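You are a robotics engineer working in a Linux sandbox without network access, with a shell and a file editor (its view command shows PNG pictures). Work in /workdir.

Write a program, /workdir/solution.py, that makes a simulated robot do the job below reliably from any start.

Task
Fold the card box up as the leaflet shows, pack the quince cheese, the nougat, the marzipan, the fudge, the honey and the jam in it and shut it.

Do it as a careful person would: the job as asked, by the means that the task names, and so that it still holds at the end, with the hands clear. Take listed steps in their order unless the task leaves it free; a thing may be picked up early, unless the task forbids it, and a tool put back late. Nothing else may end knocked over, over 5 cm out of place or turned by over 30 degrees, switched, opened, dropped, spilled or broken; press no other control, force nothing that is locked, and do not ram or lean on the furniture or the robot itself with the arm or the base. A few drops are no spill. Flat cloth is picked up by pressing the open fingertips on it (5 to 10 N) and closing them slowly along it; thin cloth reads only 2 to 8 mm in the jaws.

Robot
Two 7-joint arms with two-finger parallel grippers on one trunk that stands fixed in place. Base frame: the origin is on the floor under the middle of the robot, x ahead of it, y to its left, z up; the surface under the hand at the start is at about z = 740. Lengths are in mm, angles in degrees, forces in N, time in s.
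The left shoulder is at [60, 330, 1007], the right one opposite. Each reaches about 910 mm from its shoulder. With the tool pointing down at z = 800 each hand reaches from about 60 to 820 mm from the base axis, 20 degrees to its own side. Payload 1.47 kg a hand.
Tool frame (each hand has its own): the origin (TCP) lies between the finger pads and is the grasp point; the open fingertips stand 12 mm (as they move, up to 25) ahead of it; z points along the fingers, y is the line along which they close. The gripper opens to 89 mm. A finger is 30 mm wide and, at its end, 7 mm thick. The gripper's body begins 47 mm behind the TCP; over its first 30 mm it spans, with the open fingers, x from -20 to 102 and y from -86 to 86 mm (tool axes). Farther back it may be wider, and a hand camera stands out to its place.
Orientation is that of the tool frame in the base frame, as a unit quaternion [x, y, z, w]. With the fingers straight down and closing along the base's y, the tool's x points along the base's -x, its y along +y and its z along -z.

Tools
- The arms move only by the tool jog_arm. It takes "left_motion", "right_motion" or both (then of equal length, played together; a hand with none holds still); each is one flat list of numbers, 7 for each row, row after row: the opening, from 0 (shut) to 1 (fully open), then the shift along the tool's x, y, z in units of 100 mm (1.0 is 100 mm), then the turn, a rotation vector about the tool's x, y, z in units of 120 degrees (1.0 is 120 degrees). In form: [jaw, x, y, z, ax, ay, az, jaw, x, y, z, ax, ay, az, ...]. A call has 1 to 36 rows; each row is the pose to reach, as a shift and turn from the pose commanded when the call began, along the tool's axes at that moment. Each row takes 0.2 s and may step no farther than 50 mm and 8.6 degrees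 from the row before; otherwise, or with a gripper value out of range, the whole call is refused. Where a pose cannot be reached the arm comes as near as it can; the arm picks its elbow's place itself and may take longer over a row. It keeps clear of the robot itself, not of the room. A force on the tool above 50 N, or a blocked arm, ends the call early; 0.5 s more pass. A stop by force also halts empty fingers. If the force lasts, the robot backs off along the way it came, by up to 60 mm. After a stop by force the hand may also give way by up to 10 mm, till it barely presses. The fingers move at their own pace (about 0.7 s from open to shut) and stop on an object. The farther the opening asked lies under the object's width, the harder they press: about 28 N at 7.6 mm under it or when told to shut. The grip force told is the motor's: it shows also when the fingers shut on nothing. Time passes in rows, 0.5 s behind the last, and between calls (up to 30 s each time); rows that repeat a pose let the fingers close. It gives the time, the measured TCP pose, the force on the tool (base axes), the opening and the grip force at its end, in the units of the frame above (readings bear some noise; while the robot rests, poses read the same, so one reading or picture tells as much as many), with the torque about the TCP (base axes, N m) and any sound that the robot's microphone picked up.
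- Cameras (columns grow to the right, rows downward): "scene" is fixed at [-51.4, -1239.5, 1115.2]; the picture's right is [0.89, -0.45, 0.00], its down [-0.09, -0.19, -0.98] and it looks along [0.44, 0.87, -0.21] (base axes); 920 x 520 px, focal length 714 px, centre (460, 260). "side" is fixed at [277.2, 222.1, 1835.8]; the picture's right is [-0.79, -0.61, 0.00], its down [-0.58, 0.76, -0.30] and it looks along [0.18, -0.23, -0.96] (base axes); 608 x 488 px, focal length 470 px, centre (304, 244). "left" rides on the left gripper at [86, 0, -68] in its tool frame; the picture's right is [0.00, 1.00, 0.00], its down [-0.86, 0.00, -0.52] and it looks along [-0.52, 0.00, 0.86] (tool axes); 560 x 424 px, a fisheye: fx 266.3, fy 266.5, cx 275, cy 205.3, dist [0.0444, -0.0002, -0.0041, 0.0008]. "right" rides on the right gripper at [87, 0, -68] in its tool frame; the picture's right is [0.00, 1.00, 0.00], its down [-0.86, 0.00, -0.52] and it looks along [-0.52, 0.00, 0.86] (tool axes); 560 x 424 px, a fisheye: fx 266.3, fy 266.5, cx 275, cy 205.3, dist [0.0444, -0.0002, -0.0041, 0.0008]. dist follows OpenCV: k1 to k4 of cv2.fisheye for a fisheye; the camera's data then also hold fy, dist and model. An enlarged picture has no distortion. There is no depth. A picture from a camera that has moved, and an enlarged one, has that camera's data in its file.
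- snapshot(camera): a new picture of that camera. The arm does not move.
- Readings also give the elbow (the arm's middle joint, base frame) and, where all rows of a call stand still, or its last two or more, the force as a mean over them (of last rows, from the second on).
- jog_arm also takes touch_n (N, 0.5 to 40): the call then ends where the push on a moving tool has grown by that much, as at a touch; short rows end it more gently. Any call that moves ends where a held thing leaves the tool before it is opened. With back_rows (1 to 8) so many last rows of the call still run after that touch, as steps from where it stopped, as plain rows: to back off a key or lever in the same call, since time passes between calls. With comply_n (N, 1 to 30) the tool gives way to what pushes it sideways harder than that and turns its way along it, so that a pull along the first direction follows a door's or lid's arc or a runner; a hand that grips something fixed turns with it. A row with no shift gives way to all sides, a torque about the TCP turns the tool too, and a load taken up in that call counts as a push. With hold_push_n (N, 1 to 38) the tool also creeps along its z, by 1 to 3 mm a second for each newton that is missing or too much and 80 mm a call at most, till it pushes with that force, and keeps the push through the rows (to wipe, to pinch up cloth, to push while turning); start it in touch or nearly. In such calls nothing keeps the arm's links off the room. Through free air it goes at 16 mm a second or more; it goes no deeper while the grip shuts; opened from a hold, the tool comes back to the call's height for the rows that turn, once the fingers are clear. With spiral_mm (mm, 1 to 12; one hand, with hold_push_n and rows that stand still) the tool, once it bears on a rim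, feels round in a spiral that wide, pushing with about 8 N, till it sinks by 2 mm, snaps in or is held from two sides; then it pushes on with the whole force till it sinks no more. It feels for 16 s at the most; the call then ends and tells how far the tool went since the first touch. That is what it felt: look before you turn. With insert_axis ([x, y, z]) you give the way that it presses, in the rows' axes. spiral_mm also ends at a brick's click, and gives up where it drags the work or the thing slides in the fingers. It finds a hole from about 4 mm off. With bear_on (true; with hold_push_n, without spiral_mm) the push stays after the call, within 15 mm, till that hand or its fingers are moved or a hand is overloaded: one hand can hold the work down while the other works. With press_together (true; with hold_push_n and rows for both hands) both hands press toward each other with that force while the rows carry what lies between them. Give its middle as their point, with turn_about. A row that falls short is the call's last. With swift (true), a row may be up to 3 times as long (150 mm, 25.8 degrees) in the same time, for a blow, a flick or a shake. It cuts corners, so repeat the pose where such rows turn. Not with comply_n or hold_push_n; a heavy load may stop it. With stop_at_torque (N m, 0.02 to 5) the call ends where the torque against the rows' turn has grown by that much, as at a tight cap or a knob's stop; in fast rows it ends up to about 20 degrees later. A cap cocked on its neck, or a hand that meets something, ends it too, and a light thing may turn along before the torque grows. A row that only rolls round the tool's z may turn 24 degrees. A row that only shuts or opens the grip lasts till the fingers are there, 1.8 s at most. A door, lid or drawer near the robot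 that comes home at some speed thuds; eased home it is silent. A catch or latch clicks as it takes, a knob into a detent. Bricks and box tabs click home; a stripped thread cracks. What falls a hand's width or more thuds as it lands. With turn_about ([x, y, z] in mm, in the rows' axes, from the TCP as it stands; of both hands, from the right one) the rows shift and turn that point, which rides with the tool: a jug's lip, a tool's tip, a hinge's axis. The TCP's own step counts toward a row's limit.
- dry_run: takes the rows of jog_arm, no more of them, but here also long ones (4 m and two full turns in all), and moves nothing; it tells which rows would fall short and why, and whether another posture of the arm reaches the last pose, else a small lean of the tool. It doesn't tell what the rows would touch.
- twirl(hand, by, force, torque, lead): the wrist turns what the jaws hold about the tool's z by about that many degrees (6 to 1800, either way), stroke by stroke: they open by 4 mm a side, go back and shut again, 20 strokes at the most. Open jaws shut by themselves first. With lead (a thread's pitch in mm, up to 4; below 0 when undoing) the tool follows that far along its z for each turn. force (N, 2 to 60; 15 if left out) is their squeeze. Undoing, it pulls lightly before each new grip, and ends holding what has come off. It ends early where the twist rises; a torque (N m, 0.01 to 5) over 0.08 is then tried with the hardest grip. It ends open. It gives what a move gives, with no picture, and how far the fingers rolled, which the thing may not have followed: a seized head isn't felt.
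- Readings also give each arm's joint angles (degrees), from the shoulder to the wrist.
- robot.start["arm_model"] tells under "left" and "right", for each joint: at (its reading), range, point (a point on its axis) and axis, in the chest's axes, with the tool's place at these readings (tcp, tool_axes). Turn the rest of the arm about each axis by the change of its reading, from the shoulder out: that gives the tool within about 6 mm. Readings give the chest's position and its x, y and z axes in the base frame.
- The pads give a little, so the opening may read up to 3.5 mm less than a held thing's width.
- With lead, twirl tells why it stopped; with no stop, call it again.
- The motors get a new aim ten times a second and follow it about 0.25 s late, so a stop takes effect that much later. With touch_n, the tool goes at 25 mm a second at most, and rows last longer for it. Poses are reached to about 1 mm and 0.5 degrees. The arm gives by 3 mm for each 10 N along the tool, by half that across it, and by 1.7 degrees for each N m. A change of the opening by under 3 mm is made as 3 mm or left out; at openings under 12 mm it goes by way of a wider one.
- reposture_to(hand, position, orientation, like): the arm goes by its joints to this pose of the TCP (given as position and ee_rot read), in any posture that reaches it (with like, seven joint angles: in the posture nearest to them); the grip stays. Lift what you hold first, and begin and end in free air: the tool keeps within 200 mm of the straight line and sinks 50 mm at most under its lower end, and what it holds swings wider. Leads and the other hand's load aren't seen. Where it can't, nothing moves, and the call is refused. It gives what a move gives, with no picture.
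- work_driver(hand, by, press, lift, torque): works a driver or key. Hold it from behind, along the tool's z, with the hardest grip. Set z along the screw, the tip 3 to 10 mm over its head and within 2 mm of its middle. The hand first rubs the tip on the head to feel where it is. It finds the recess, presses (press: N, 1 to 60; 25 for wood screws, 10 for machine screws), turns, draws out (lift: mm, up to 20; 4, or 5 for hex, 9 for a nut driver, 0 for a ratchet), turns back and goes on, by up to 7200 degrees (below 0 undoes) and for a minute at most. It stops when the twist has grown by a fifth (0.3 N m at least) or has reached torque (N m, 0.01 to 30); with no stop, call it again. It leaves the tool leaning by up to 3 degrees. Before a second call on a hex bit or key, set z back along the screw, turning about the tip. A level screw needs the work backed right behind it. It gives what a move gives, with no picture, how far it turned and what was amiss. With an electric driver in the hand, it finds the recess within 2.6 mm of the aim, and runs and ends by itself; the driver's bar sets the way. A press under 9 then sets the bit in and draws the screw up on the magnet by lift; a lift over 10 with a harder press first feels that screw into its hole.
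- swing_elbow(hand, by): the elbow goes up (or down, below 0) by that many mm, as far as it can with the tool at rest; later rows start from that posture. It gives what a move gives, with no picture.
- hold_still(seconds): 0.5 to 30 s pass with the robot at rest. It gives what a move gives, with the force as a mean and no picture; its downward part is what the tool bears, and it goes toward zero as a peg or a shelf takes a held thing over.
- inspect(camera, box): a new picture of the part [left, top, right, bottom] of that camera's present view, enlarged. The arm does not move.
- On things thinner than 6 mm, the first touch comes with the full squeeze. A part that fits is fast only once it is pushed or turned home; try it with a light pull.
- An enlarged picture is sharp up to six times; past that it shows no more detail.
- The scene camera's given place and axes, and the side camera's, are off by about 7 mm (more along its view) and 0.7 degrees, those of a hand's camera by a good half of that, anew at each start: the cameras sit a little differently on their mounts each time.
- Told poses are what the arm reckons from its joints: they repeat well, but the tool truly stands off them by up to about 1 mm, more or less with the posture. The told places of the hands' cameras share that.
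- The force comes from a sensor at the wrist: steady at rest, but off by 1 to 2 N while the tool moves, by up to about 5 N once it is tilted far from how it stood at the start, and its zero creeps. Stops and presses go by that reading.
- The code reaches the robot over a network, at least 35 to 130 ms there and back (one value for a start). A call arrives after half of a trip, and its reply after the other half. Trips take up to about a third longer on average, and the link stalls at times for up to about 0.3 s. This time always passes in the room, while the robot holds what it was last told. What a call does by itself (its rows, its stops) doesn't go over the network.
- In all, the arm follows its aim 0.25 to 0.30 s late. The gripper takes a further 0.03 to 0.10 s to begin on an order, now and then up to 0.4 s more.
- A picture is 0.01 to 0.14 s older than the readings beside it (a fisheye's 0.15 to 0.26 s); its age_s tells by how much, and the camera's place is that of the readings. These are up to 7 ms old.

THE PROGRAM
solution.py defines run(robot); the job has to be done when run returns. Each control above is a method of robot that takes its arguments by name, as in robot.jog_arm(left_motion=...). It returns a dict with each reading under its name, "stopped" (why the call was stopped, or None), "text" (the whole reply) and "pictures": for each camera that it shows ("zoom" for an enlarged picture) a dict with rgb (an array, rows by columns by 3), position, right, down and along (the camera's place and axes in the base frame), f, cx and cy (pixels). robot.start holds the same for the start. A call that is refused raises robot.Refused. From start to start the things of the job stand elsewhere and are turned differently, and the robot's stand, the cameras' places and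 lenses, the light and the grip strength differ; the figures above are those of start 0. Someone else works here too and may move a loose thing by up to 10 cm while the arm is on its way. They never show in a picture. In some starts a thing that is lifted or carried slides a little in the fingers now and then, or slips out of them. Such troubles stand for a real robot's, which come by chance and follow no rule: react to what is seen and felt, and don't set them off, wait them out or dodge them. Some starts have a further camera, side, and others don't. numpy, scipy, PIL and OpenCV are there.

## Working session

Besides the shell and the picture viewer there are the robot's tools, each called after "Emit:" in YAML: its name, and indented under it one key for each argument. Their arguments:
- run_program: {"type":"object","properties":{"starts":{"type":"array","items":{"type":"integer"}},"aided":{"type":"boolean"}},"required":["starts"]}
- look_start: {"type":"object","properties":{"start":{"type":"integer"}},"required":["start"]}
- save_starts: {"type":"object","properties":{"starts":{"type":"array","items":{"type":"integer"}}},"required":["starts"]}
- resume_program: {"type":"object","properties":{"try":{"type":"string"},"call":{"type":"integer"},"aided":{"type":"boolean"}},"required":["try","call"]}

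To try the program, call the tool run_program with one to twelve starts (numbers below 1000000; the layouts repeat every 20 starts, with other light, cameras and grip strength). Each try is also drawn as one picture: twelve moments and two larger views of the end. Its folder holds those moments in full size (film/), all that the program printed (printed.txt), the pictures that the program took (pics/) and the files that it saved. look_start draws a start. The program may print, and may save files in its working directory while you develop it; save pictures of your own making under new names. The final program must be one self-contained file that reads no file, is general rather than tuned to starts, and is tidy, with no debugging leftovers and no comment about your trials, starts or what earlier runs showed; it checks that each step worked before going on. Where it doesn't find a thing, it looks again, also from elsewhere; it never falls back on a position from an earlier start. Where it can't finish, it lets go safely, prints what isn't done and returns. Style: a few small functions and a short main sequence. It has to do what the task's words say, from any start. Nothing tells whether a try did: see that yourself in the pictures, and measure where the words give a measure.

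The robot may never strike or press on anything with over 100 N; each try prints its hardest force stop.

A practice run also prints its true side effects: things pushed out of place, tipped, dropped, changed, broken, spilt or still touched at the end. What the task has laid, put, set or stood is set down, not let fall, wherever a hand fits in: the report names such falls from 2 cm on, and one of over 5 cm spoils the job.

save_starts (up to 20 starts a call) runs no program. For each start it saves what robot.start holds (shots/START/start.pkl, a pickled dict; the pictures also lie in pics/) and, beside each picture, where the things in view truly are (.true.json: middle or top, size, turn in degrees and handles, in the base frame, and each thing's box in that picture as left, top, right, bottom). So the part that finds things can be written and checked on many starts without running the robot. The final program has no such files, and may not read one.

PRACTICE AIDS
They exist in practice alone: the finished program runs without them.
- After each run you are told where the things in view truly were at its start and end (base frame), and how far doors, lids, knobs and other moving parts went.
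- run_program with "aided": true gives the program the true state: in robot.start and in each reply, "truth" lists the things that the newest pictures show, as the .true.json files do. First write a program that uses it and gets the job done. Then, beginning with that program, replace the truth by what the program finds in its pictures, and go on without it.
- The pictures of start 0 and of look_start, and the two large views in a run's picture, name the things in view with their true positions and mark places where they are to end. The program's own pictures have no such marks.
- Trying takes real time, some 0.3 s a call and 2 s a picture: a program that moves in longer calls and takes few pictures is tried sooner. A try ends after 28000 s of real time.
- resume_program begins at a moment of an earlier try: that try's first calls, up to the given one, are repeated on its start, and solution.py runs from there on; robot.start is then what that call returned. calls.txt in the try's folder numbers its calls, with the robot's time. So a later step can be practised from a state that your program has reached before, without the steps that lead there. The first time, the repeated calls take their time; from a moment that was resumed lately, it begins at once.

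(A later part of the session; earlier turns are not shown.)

```bash
cd /workdir && wc -l src/*.py && cat src/a_arms.py && cat src/c_bench.py
```

```text
  250 src/a_arms.py
  291 src/b_vision.py
  136 src/c_bench.py
  322 src/d_fold.py
  317 src/e_pack.py
    6 src/exp.py
  107 src/harness.py
    1 src/model.py
    1 src/state.py
 1431 total
"""Fold the card box, pack the six sweets and shut the lid.

Places on the box are (u, v, z): u across it, v from its middle toward the lid, z over the table.
"""
import re
from contextlib import suppress
from dataclasses import dataclass, field, replace

import cv2
import numpy as np
from scipy.optimize import least_squares
from scipy.spatial.transform import Rotation

U, V, Z = np.eye(3)
SIDE = {'left': 1, 'right': -1}
OPEN = 88.9
NO_PUSH = np.zeros(3)
POINTING_DOWN = np.diag([-1.0, 1.0, -1.0])


class Failed(Exception):
    """A step did not work."""


# ---------------------------------------------------------------- geometry

def vec(*parts):
    return np.array(parts, float)


def cos_sin(degrees):
    return np.cos(np.radians(degrees)), np.sin(np.radians(degrees))


def turned(rotvec):
    return Rotation.from_rotvec(rotvec, degrees=True).as_matrix()


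def arc(out, degrees):
    """The level direction `out`, swung up by that angle."""
    c, s = cos_sin(degrees)
    return out * c + Z * s


def finger_reach(opening):
    """How far the fingertips stand ahead of the TCP."""
    return np.sqrt(55 ** 2 - (opening / 2 - 9) ** 2) - 30


@dataclass
class Pose:
    """A hand's place, axes and opening, and the force that it is to exert there."""
    p: np.ndarray
    axes: np.ndarray
    opening: float
    push: np.ndarray = field(default_factory=NO_PUSH.copy)

    def shifted(self, by):
        return replace(self, p=self.p + by, push=NO_PUSH)

    def toward(self, other, part):
        turn = Rotation.from_matrix(self.axes.T @ other.axes).as_rotvec(degrees=True)
        return Pose(self.p + (other.p - self.p) * part, self.axes @ turned(turn * part),
                    self.opening + (other.opening - self.opening) * part)


@dataclass
class Frame:
    """A place on the table and a heading; for the box also the angles of its creases."""
    origin: np.ndarray
    yaw: float = 0.0
    folds: dict = field(default_factory=dict)

    @property
    def axes(self):
        return turned(Z * self.yaw)

    def at(self, points):
        return self.origin + np.asarray(points, float) @ self.axes.T

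    def local(self, points):
        return (points - self.origin) @ self.axes

    def folded(self, folds):
        return replace(self, folds={**self.folds, **folds})

    def toward(self, other, part):
        return replace(self, origin=self.origin + (other.origin - self.origin) * part,
                       yaw=self.yaw + (other.yaw - self.yaw) * part)

    def pose(self, tip, yaw=0, lean=(0, 0), opening=0, pad=(0, 0, 0), push=NO_PUSH):
        """Fingertips at `tip`, or with `pad` only the finger on that side; the hand leans toward +u, +v."""
        axes = self.axes @ turned([-lean[1], lean[0], 0]) @ turned(Z * yaw) @ POINTING_DOWN
        finger = np.sign(axes[:, 1] @ self.axes @ pad)
        offset = vec(0, finger * opening / 2, finger_reach(opening))
        return Pose(self.at(tip) - axes @ offset, axes, opening, self.axes @ push)


# ---------------------------------------------------------------- arms

def other_hand(hand):
    return 'left' if hand == 'right' else 'right'


def shoulder(hand):
    return vec(60, 330 * SIDE[hand])


def shoulder_angle(hand, pose):
    ahead, aside = (pose.p - 250 * pose.axes[:, 2])[:2] - shoulder(hand)
    return np.degrees(np.arctan2(-SIDE[hand] * aside, ahead))


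def wrist_angle(hand, pose):
    """About what the last joint reads in this pose; it ends at 175 degrees either way."""
    yaw = np.degrees(np.arctan2(pose.axes[1, 0] + pose.axes[0, 1], pose.axes[0, 0] - pose.axes[1, 1])) + 180
    return (shoulder_angle(hand, pose) + SIDE[hand] * yaw) % 360 - 180


class Arms:
    """Moves the hands through poses in the base frame, allowing for the arms' give."""

    def __init__(self, robot):
        self.robot = robot
        self.reading = robot.start
        self.model = robot.start['arm_model']
        self.sent = {hand: self.measured(hand) for hand in SIDE}
        self.aim = dict(self.sent)
        self.clicks = 0

    def measured(self, hand):
        axes = Rotation.from_quat(self.reading[hand + '_ee_rot']).as_matrix()
        return Pose(vec(*self.reading[hand + '_position']), axes, self.reading[hand + '_gripper_width'])

    def force(self, hand):
        return vec(*self.reading[hand + '_ft_force'])

    def holds(self, hand):
        return self.reading[hand + '_gripper_force'] > 3 and self.reading[hand + '_gripper_width'] > 1.5

    def give(self, hand, push):
        """How far the arm yields when it exerts this force."""
        model = self.model[hand]
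        turns = np.subtract(self.reading[hand + '_joint angles'], model['at'])
        axes, shift, joints = np.eye(3), np.zeros(3), []
        for axis, point, turn in zip(np.array(model['axis']), np.array(model['point']), turns):
            joints.append((axes @ axis, axes @ point + shift))
            step = turned(axis * turn)
            axes, shift = axes @ step, shift + axes @ (point - step @ point)
        tcp = axes @ model['tcp'] + shift
        levers = np.array([np.cross(axis, tcp - point) for axis, point in joints])
        return 1e-6 * levers.T @ levers @ push + push * min(0.26, 8.8 / (np.linalg.norm(push) + 1e-9))

    def rows(self, ways, speed):
        """Cuts the hands' ways, played together, into rows that hold a pose for each hand."""
        rows = [dict(self.sent)]
        for i in range(max(map(len, ways.values()))):
            start, end, count = rows[-1], dict(rows[-1]), 1
            for hand, way in ways.items():
                self.aim[hand] = pose = way[min(i, len(way) - 1)]
                end[hand] = pose.shifted(self.give(hand, pose.push))
                turn = np.degrees(Rotation.from_matrix(start[hand].axes.T @ pose.axes).magnitude())
                count = max(count, np.linalg.norm(end[hand].p - start[hand].p) / (0.2 * speed), turn / 8.4)
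            count = int(np.ceil(count - 1e-6))
            rows += [{hand: start[hand].toward(end[hand], k / count) for hand in SIDE} for k in range(1, count + 1)]
        return rows[1:]

    def motion(self, hand, rows):
        base, numbers = self.sent[hand], []
        for pose in (row[hand] for row in rows):
            turn = Rotation.from_matrix(base.axes.T @ pose.axes).as_rotvec(degrees=True)
            numbers += [np.clip(pose.opening / OPEN, 0, 1), *(pose.p - base.p) @ base.axes / 100, *turn / 120]
        return [float(number) for number in numbers]

    def go(self, ways, speed=200, touch=None, carrying=False):
        """Moves each named hand through its pose or poses. With `touch` (N), tells whether it met something."""
        rows = self.rows({hand: way if isinstance(way, list) else [way] for hand, way in ways.items()}, speed)
        hands = list(ways)
        while rows:
            part = rows[:36]
            orders = {hand + '_motion': self.motion(hand, part) for hand in hands}
            self.note(self.robot.jog_arm(**orders, **({'touch_n': touch} if touch else {})))
            stopped = self.reading['stopped'] or ''
            if not stopped and 'out of reach' not in self.reading['text']:
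                self.sent, rows = dict(part[-1]), rows[36:]
                continue
            self.sent = {hand: self.stopped_at(hand, part[-1][hand].opening) for hand in SIDE}
            if 'left the tool' in stopped and not carrying:
                rows, hands = rows[int(re.search(r'row (\d+)', stopped)[1]) - 1:], list(SIDE)
                rows = [{hand: self.sent[hand].toward(rows[0][hand], 0.5) for hand in SIDE}] + rows
                continue
            self.aim = {hand: replace(self.sent[hand], push=self.aim[hand].push * Z * 0.6) for hand in SIDE}
            if touch and 'changed by' in stopped:
                return True
            raise Failed(stopped or 'a pose is out of reach')
        return False

    def stopped_at(self, hand, opening):
        """The pose that the robot commands after a stop; a pressing hand still presses a little."""
        pose = replace(self.measured(hand), opening=opening)
        return pose.shifted(self.give(hand, -self.force(hand)) * self.presses(hand))

    def presses(self, hand):
        return self.aim[hand].push[2] < -8

    def note(self, reading):
        self.reading = reading
        self.clicks += reading['text'].count('click')

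    def travel(self, hand, pose):
        """Goes through free air to this pose, elbow up, and sets the opening there."""
        like = [shoulder_angle(hand, pose), 0, 0, 120, 0, 60, np.clip(wrist_angle(hand, pose), -170, 170)]
        try:
            self.reading = self.robot.reposture_to(
                hand=hand, position=pose.p.tolist(), orientation=Rotation.from_matrix(pose.axes).as_quat().tolist(),
                like=[float(angle) for angle in like])
        except self.robot.Refused as refusal:
            raise Failed(str(refusal))
        there = self.measured(hand) if self.reading['stopped'] else pose
        self.sent[hand] = self.aim[hand] = replace(there, opening=self.sent[hand].opening)
        if self.reading['stopped']:
            raise Failed(self.reading['stopped'])
        if abs(self.measured(hand).opening - pose.opening) > 4:
            self.go({hand: pose})

    def swing(self, hand, pose):
        """A way to this pose that keeps off the shoulder and turns the way round that the wrist allows."""
        start = self.sent[hand]
        turn = SIDE[hand] * (wrist_angle(hand, pose) - shoulder_angle(hand, pose)
                             - wrist_angle(hand, start) + shoulder_angle(hand, start))
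        unturned = replace(pose, axes=turned(-Z * turn) @ pose.axes)
        way = []
        for part in (0.2, 0.4, 0.6, 0.8):
            step = start.toward(unturned, part)
            out = vec(*step.p[:2] - shoulder(hand), 0)
            way.append(Pose(step.p + out * max(0, 245 / np.linalg.norm(out) - 1),
                            turned(Z * turn * part) @ step.axes, step.opening))
        return way + [pose]

    def wait(self, seconds):
        self.note(self.robot.hold_still(seconds=seconds))

    def rise(self, hand, z):
        """Stops pushing, lets go of what the hand holds and goes straight up."""
        pose = self.aim[hand].shifted(0)
        way = [pose]
        if self.holds(hand):
            pose = replace(pose, opening=min(OPEN, self.measured(hand).opening + 14))
            way += [pose] * 4
        self.go({hand: way + [pose.shifted(Z * max(1, z - pose.p[2]))]})


# ---------------------------------------------------------------- the bench

MAP_STEP = 6
# Each hand's views of the table: fingertip place (x, y toward its own side, z) and yaw.
SURVEY = [(330, 430, 310, 40), (330, 130, 310, -10), (480, 120, 280, 90), (470, 150, 280, 180),
          (440, 40, 110, 270), (470, 250, 280, 270)]


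class Bench:
    """The arms, and what their cameras have seen of the table, the box and the sweets."""

    def __init__(self, robot):
        self.arms = Arms(robot)
        self.cameras = {hand: Camera() for hand in SIDE}
        self.box = Frame(vec(470, -20, 740))
        self.sweets, self.packed = {}, set()
        self.map = grid(self.box.origin, 750, MAP_STEP)
        self.room = self.near = self.far = None

    def place(self, x, y, yaw=0):
        return Frame(vec(x, y, self.box.origin[2]), yaw)

    @property
    def folding_place(self):
        """The near panels lie well on the table or stand well out over it; flush with its edge they can't be lifted."""
        x = min(max(430, self.near + 115), self.far - 200)
        return self.place(max(x, self.near + 180) if x > self.near + 170 else min(x, self.near + 120), 0)

    @property
    def creasing_place(self):
        return self.place(self.folding_place.origin[0], -110)

    @property
    def packing_place(self):
        return self.place(max(min(max(400, self.near + 105), self.far - 285), self.near + 80), 20, -90)

    def picture(self, hand):
        self.arms.wait(0.5)
        return Picture(self.arms.robot.snapshot(camera=hand)['pictures'][hand], self.cameras[hand])

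    def rest(self, hand, aside=250, z=250):
        """Takes the hand up and out to its own side, shut, with its camera on the box."""
        place = self.place(min(self.box.origin[0], 500), SIDE[hand] * aside)
        pose = place.pose(Z * z, SIDE[hand] * 270)
        if np.linalg.norm(pose.p - self.arms.aim[hand].p) > 5:
            self.arms.rise(hand, place.origin[2] + 150)
            self.arms.travel(hand, pose)

    def withdraw(self, *place):
        """Rests both hands; the one that holds the card down goes last."""
        first, last = sorted(SIDE, key=lambda hand: -self.arms.aim[hand].push[2])
        if self.arms.presses(last) and self.arms.force(last)[2] < 8:
            self.arms.go({last: self.arms.aim[last]})
        self.rest(first, *place)
        self.rest(last, *place)

    def tour(self, shift=0):
        """Pictures of the whole table."""
        pictures = []
        self.withdraw()
        for hand, side in SIDE.items():
            for x, y, z, yaw in SURVEY:
                if z > 250 or not self.box.folds:
                    self.arms.travel(hand, self.place(x - shift, side * (y + shift), side * yaw).pose(Z * z))
                    pictures.append(self.picture(hand))
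            self.rest(hand)
        return pictures

    def note_sweets(self, pictures, *names):
        """Keeps the best sighting in these pictures of each named sweet, or of all; returns the names seen."""
        best = {}
        for picture in pictures:
            for name, (score, frame) in spot_sweets(picture, self.box).items():
                if name in (names or SWEETS) and score > best.get(name, 0):
                    best[name], self.sweets[name] = score, frame
        return set(best)

    def survey(self):
        """Finds the blank, the sweets and the free table, and learns how the cameras sit."""
        for shift in (0, 30, -30):
            pictures = self.tour(shift)
            rough = search_card(pictures[1::len(SURVEY)], self.box, 260, 64)
            self.box, share = fit_card(pictures, rough, cameras=list(self.cameras.values()))
            if share > 0.6 and self.note_sweets(pictures) == set(SWEETS):
                return self.map_table(pictures)
        raise Failed('the blank and the six sweets were not all found')

    def map_table(self, pictures):
        """Works out each place's distance from the table's edges and the leaflet, and where these stand."""
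        faces = card_faces(self.box)
        views = [sample(picture.table | picture.covered(faces), picture.pixels(self.map)) for picture in pictures]
        top = cv2.morphologyEx((np.max(views, axis=0) > 0.5).astype(np.uint8), cv2.MORPH_OPEN, disc(2))
        labels = cv2.connectedComponents(cv2.morphologyEx(top, cv2.MORPH_CLOSE, disc(8)))[1]
        top = (labels == np.bincount(labels[labels > 0]).argmax()).astype(np.uint8)
        inside, outside = (cv2.distanceTransform(mask, cv2.DIST_L2, 5) for mask in (top, 1 - top))
        self.room = MAP_STEP * (inside - outside)
        x, y = self.map[:, 0, 0], self.map[0, :, 1]
        self.near = np.median(x[top.argmax(axis=0)[top.any(axis=0)]])
        self.far = x[top[:, abs(y - 60) < 260].mean(axis=1) > 0.97].max()

    def room_at(self, points):
        return sample(self.room, (points - self.map[0, 0])[None, :, 1::-1] / MAP_STEP, -99)[0]

    def look(self, creases=(), expected=None):
        """Rests the hands and measures where the box is and how far these creases are folded."""
        for place in ((250, 250), (200, 330), (330, 300)):
            self.withdraw(*place)
            pictures = [self.picture(hand) for hand in SIDE]
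            guesses = [self.box] + ([replace(expected, folds=self.box.folds)] if expected else [])
            box, share = max((self.measure(pictures, guess, creases) for guess in guesses), key=lambda fit: fit[1])
            if share > 0.45:
                self.box = box
                return
        raise Failed('the box was not found')

    def measure(self, pictures, guess, creases):
        box = search_card(pictures, guess, 150, 48)
        for crease in list(creases) * min(2, len(creases)):
            box = box.folded({crease: likeliest_fold(pictures, box, crease)})
        return fit_card(pictures, box, loose=list(creases))

    def attempt(self, action, done, creases=(), goal=None):
        """Acts and looks till `done(box)`. The action should leave `creases` at their angles, or the box at `goal`."""
        for _ in range(4):
            try:
                action(self.arms, self.box)
            except Failed as failure:
                print('Interrupted:', failure)
            self.box = self.box.folded(dict(creases))
            self.look(creases, goal)
            if done(self.box):
                self.box = self.box.folded(dict(creases))
                return
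        raise Failed('a step did not work in four tries')
```

```bash
cd /workdir && cat src/b_vision.py
```

```text
# ---------------------------------------------------------------- the card

def card_panels():
    """Each panel's parent, a point of its crease, the way it extends from there, and its flat outline."""
    def both_sides(*half):
        return list(half) + [(-u, v) for u, v in reversed(half)]

    panels = {
        'base': (None, (0, 0), V, both_sides((106.5, -91.5), (106.5, 91.5))),
        'front': ('base', (0, -91.5), -V, both_sides((106.5, -91.5), (106.5, -142.6))),
        'rim': ('front', (0, -142.6), -V, both_sides((104, -142.6), (104, -149.6))),
        'inner': ('rim', (0, -149.6), -V,
                  both_sides((104, -149.6), (101, -198), (76, -198), (76, -201), (42, -201), (42, -198))),
        'back': ('base', (0, 91.5), V, both_sides((106.5, 91.5), (106.5, 142.5))),
        'lid': ('back', (0, 142.5), V, both_sides((102, 142.5), (102, 315.5))),
        'flap': ('lid', (0, 315.5), V, both_sides((97.5, 315.5), (85.5, 359))),
    }
    ear = [(109, 88), (155.6, 88), (155.6, 127), (145.5, 147), (109, 147)]
    wing = [(102, 149.5), (117, 155.5), (133, 174), (144.5, 197), (144.5, 293), (102, 309)]
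    for s in (1, -1):
        panels['side', s] = ('base', (s * 106.5, 0), s * U,
                             [(s * 106.5, -88), (s * 157.6, -88), (s * 157.6, 88), (s * 106.5, 88)])
        panels['wing', s] = ('lid', (s * 102, 0), s * U, [(s * u, v) for u, v in wing])
        for e in (1, -1):
            panels['ear', s, e] = (('side', s), (0, e * 88), e * V, [(s * u, e * v) for u, v in ear])
    return panels


def along_edges(outline, step=5):
    """Points round an outline, and the direction of the edge at each."""
    corners = np.array(outline, float)
    points, directions = [], []
    for a, b in zip(corners, np.roll(corners, -1, axis=0)):
        count = int(np.ceil(np.linalg.norm(b - a) / step))
        points += [a + (b - a) * k / count for k in range(count)]
        directions += [(b - a) / np.linalg.norm(b - a)] * count
    return np.pad(points, ((0, 0), (0, 1))), np.pad(directions, ((0, 0), (0, 1)))


PANELS = card_panels()
EDGES = {name: along_edges(panel[3]) for name, panel in PANELS.items()}
CARD = 3.0


def card_faces(box, slide=0.0):
    """The outlines of all panels' faces in the base frame; `slide` moves each point along its edge."""
    placed, faces = {None: (np.eye(3), np.zeros(3))}, []
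    for name, (parent, crease, out, _) in PANELS.items():
        crease = vec(*crease, CARD / 2)
        fold = turned(np.cross(out, Z) * box.folds.get(name, 0))
        axes, shift = placed[parent]
        axes, shift = placed[name] = axes @ fold, shift + axes @ (crease - fold @ crease)
        points, directions = EDGES[name]
        faces += [(points + slide * directions + Z * z) @ axes.T + shift for z in (0, CARD)]
    return [box.at(face) for face in faces]


# ---------------------------------------------------------------- seeing

@dataclass
class Camera:
    """How a hand camera truly sits (shift and turn in its own axes) and how it sees the table's colour."""
    mount: np.ndarray = field(default_factory=lambda: np.zeros(6))
    table_tint: np.ndarray = None


class Picture:
    def __init__(self, data, camera):
        self.data, self.camera = data, camera
        smooth = cv2.GaussianBlur(data['rgb'].astype(np.float32), (0, 0), 0.7) + 2
        red, green, blue = np.log(smooth).transpose(2, 0, 1)
        tint = np.dstack([red - blue, 2 * green - red - blue, np.log(smooth.mean(axis=2))])
        if camera.table_tint is None:
            lit = tint[tint[..., 2] > np.percentile(tint[..., 2], 80) - 0.8]
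            camera.table_tint = np.median(lit[lit[:, 0] < np.percentile(lit[:, 0], 5) + 0.12], axis=0)
        self.warm, self.green, self.light = (tint - camera.table_tint).transpose(2, 0, 1)
        self.lit = self.light > -1.1
        self.table = self.lit & (self.warm < 0.15) & (abs(self.green) < 0.15)
        self.brown = self.warm + 6 * np.minimum(cv2.GaussianBlur(self.green, (0, 0), 1), 0)
        self.card = self.lit * np.clip((self.brown - 0.33) / 0.25, -1, 1)

    def pixels(self, points, mount=None):
        mount = self.camera.mount if mount is None else mount
        data = self.data
        axes = np.column_stack([data['right'], data['down'], data['along']])
        x, y, z = np.moveaxis(((points - data['position']) @ axes - mount[:3]) @ turned(mount[3:]), -1, 0)
        radius = np.hypot(x, y) + 1e-9
        angle = np.arctan2(radius, z)
        scale = angle * np.polyval([*data['dist'][::-1], 1], angle ** 2) / radius
        return np.stack([data['cx'] + data['f'] * x * scale, data['cy'] + data['fy'] * y * scale], axis=-1)

    def covered(self, faces, zoom=1):
        """The part of the picture that these outlines fill."""
        mask = np.zeros(np.multiply(self.lit.shape, zoom), np.uint8)
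        for face in faces:
            corners = ((self.pixels(face) + 0.5) * zoom - 0.5) * 16
            cv2.fillPoly(mask, [corners.round().astype(np.int32)], 1, shift=4)
        return mask


def sample(image, pixels, outside=0):
    pixels = pixels.astype(np.float32)
    return cv2.remap(image.astype(np.float32), pixels[..., 0], pixels[..., 1], cv2.INTER_LINEAR, borderValue=outside)


def card_edges(picture, box, reach):
    """Where the card ends near the box's expected outline: point numbers, pixels, normals, number sought."""
    faces = card_faces(box)
    mask = picture.covered(faces, zoom=4)
    spots = picture.pixels(np.vstack(faces))
    normals = (picture.pixels(np.vstack(card_faces(box, 1.0))) - spots) @ [[0, 1], [-1, 0]]
    normals /= np.linalg.norm(normals, axis=1, keepdims=True) + 1e-9

    def across(steps):
        return spots[:, None] + normals[:, None] * np.asarray(steps)[:, None]

    normals[sample(mask, across([2]) * 4 + 1.5)[:, 0] > 0.5] *= -1
    inside = sample(mask, across([-4, -1, 0.6, 2, 5]) * 4 + 1.5, 0.5)
    on_outline = (abs(inside - [1, 1, 0, 0, 0]) < 0.4).all(axis=1)
    steps = np.arange(-reach - 3, reach + 4.0)
    brown = sample(np.where(picture.lit, picture.brown, np.nan), across(steps), np.nan)
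    before, after = brown[:, 3:-4], brown[:, 4:-3]
    crossing = (brown[:, :-7] > 0.45) & (before >= 0.33) & (after < 0.33) & (brown[:, 7:] < 0.2)
    nearest = np.where(crossing, abs(steps[3:-4] + 0.5), np.inf).argmin(axis=1)
    found = np.flatnonzero(on_outline & crossing.any(axis=1))
    before, after = before[found, nearest[found]], after[found, nearest[found]]
    offsets = steps[3:-4][nearest[found]] + (before - 0.33) / (before - after)
    sought = (on_outline & np.isfinite(brown).all(axis=1)).sum()
    return found, spots[found] + normals[found] * offsets[:, None], normals[found], sought


def fit_card(pictures, box, loose=(), cameras=(), reaches=(14, 6, 3, 2)):
    """Fits the box's place, the creases named in `loose` and the mounts of `cameras` to the card's outline.

    Returns the box and the share of its outline that was seen there.
    """
    def unpack(x):
        folds = {name: box.folds.get(name, 0) + turn for name, turn in zip(loose, x[3:])}
        mounts = dict(zip(map(id, cameras), x[3 + len(loose):].reshape(-1, 6)))
        return replace(box, origin=box.origin + [x[0], x[1], 0], yaw=box.yaw + x[2]).folded(folds), mounts

    def misfit(x):
        guess, mounts = unpack(x)
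        points = np.vstack(card_faces(guess))
        errors = [((picture.pixels(points[found], mounts.get(id(picture.camera))) - spots) * normals).sum(axis=1)
                  for picture, (found, spots, normals, _) in zip(pictures, edges)]
        return np.concatenate([*errors, x / spread])

    spread = np.array([30, 30, 10] + [10] * len(loose) + [2, 2, 2, 0.2, 0.2, 0.2] * len(cameras))
    x = np.concatenate([np.zeros(3 + len(loose)), *[camera.mount for camera in cameras]])
    for reach in reaches:
        edges = [card_edges(picture, unpack(x)[0], reach) for picture in pictures]
        x = least_squares(misfit, x, loss='soft_l1', f_scale=reach / 6, x_scale=spread, max_nfev=12).x
        for camera in cameras:
            camera.mount = unpack(x)[1][id(camera)]
    return unpack(x)[0], sum(len(edge[0]) for edge in edges) / (sum(edge[3] for edge in edges) + 20)


def grid(centre, span, step):
    """A level square of points; rows run along x, columns along y."""
    steps = np.arange(-round(span / step), round(span / step) + 1) * step
    return centre + np.stack(np.meshgrid(steps, steps, [0.0], indexing='ij'), axis=-1)[:, :, 0]


def disc(radius):
    return cv2.getStructuringElement(cv2.MORPH_ELLIPSE, (2 * radius + 1,) * 2)


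def stencil(mask, ring):
    """Weights that add up to 1 on the mask and to -1 on a ring round it."""
    inside = (mask > 0.5).astype(np.float32)
    outside = cv2.dilate(inside, disc(ring)) - inside
    return inside / (inside.sum() + 1), outside / (outside.sum() + 1)


def best_shift(scores, step):
    place = np.unravel_index(scores.argmax(), scores.shape)
    return scores.max(), vec(*(np.array(place) - len(scores) // 2) * step, 0)


def search_card(pictures, box, span, turn):
    """The box's rough place, within `span` mm and `turn` degrees of where it was expected."""
    near, wide = grid(box.origin, 420, 6), grid(box.origin, 420 + span, 6)
    views = [(picture, picture.pixels(near), sample(picture.card, picture.pixels(wide)))
             for picture in pictures]
    guesses = []
    for yaw in box.yaw + np.arange(-turn, turn + 1, 4):
        faces, scores = card_faces(replace(box, yaw=yaw)), 0
        for picture, pixels, seen in views:
            inside, ring = stencil(sample(picture.covered(faces), pixels), 4)
            scores = scores + cv2.matchTemplate(seen, inside - ring, cv2.TM_CCORR)
        guesses.append((*best_shift(scores, 6), yaw))
    _, shift, yaw = max(guesses, key=lambda guess: guess[0])
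    return replace(box, origin=box.origin + shift, yaw=yaw)


def likeliest_fold(pictures, box, crease):
    """The angle of that crease at which the box covers most card and least else; in doubt, the expected one."""
    def agreement(angle):
        faces = card_faces(box.folded({crease: angle}))
        seen = sum((picture.card * picture.covered(faces)).sum() for picture in pictures)
        return seen - 2 * abs(angle - box.folds.get(crease, 0))

    return max(range(0, 121, 5), key=agreement)


# ---------------------------------------------------------------- the sweets

BLOCK, BAR, TIN = (56, 44, 20), (72, 30, 18), (48, 48, 22)
# Size; tint against the table's (warmest, least green, most green); place (u, v) and heading in the box.
SWEETS = {
    'quince cheese': (BLOCK, (1.33, -0.14, 0.08), (56, 44, 90)),
    'marzipan': (BAR, (0.40, -0.08, 0.62), (-8, 38, 90)),
    'nougat': (BAR, (0.28, -0.03, 0.02), (-62, 38, 90)),
    'fudge': (BLOCK, (1.25, -0.05, 0.67), (-62, -38, 90)),
    'honey': (TIN, (0.80, 0.00, 0.30), (3, -38, 90)),
    'jam': (TIN, (0.34, -1.34, -0.03), (61, -38, 0)),
}


def footprint(size):
    if size == TIN:
        return np.array([(*cos_sin(angle), 0) for angle in range(0, 360, 15)]) * size[0] / 2
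    return along_edges(np.array([(1, 1), (1, -1), (-1, -1), (-1, 1)]) * size[:2] / 2, 8)[0]


def glare(picture):
    """How much brighter each pixel is than the table round it; white things show by this alone."""
    light = picture.light - np.median(picture.light[picture.table])
    weight = (picture.table & (light < 0.35)).astype(np.float32)
    return light - cv2.blur(light * weight, (91, 91)) / (cv2.blur(weight, (91, 91)) + 0.02)


def foreground(picture, box):
    """1 where neither table nor the box's card shows, -1 where one of them does, 0 where it is too dark to tell."""
    on_box = cv2.dilate(picture.covered(card_faces(box)), np.ones((7, 7))) > 0
    contrast = np.linalg.norm(np.maximum([picture.warm, abs(picture.green), glare(picture) - 0.15], 0), axis=0)
    contrast[on_box] = np.minimum(contrast, np.hypot((picture.warm - 0.7) * 0.7, (picture.green - 0.06) * 1.3))[on_box]
    contrast *= picture.lit | (picture.green < -0.6)
    thing = contrast > np.maximum(0.17, 0.42 * cv2.dilate(contrast, disc(3)))
    thing = cv2.morphologyEx(thing.astype(np.uint8), cv2.MORPH_CLOSE, disc(2))
    for outline in cv2.findContours(thing, cv2.RETR_LIST, cv2.CHAIN_APPROX_SIMPLE)[0]:
        if cv2.contourArea(outline) < 6000:
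            cv2.fillPoly(thing, [outline], 1)
    return np.where(cv2.morphologyEx(thing, cv2.MORPH_OPEN, disc(2)), 1.0, np.where(picture.lit, -1.0, 0.0))


def match_shape(picture, things, spot, size):
    """Fits a sweet of this size that stands near `spot`: how well it fits, its frame and its tint."""
    step, top = 1.25, spot + Z * size[2]
    seen = sample(things, picture.pixels(grid(top, 80, step)))
    eye = picture.data['position'] - top
    half, fits = round(60 / step), []
    for yaw in [0] if size == TIN else range(0, 180, 4):
        upper = Frame(np.zeros(3), yaw).at(footprint(size))
        lower = eye + (upper - Z * size[2] - eye) * eye[2] / (eye[2] + size[2])
        hull = cv2.convexHull(((np.vstack([upper, lower])[:, 1::-1] / step + half) * 16).astype(np.int32))
        inside, ring = stencil(cv2.fillConvexPoly(np.zeros((2 * half + 1,) * 2), hull, 1, shift=4), 5)
        scores = cv2.matchTemplate(seen, (inside - ring) / 2, cv2.TM_CCORR)
        fits.append((*best_shift(scores, step), yaw, inside > 0))
    score, shift, yaw, inside = max(fits, key=lambda fit: fit[0])
    pixels = picture.pixels(grid(top + shift, 60, step))
    warm, green = sample(picture.warm, pixels)[inside], sample(picture.green, pixels)[inside]
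    return score, Frame(spot + shift, yaw), vec(np.percentile(warm, 85), *np.percentile(green, [15, 85]))


def in_box(box, point):
    u, v, _ = box.local(point)
    return 'front' in box.folds and abs(u) < 105 and abs(v) < 88


def spot_sweets(picture, box):
    """The sweets that lie below the camera: for each name, how well it matches and its frame."""
    things, eye = foreground(picture, box), picture.data['position']
    below = vec(*eye[:2], box.origin[2])
    points = grid(below + Z * 15, 1.1 * (eye - below)[2], 2)
    depth = 2 * cv2.distanceTransform((sample(things, picture.pixels(points)) > 0.5).astype(np.uint8), cv2.DIST_L2, 5)
    depth = cv2.GaussianBlur(depth, (0, 0), 3)
    peaks = (depth == cv2.dilate(depth, np.ones((15, 15)))) & (depth > 7) & (depth < 32)
    found = {}
    for spot in points[peaks]:
        spot = vec(*spot[:2], below[2] + CARD * in_box(box, spot))
        fits = {size: match_shape(picture, things, spot, size) for size in (BLOCK, BAR, TIN)}
        scores = {name: fits[size][0] - 0.4 * np.linalg.norm(fits[size][2] - tint)
                  for name, (size, tint, _) in SWEETS.items()}
        name = max(scores, key=scores.get)
        if scores[name] > max(0.55, found.get(name, [0])[0]):
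            found[name] = scores[name], fits[SWEETS[name][0]][1]
    return found
```

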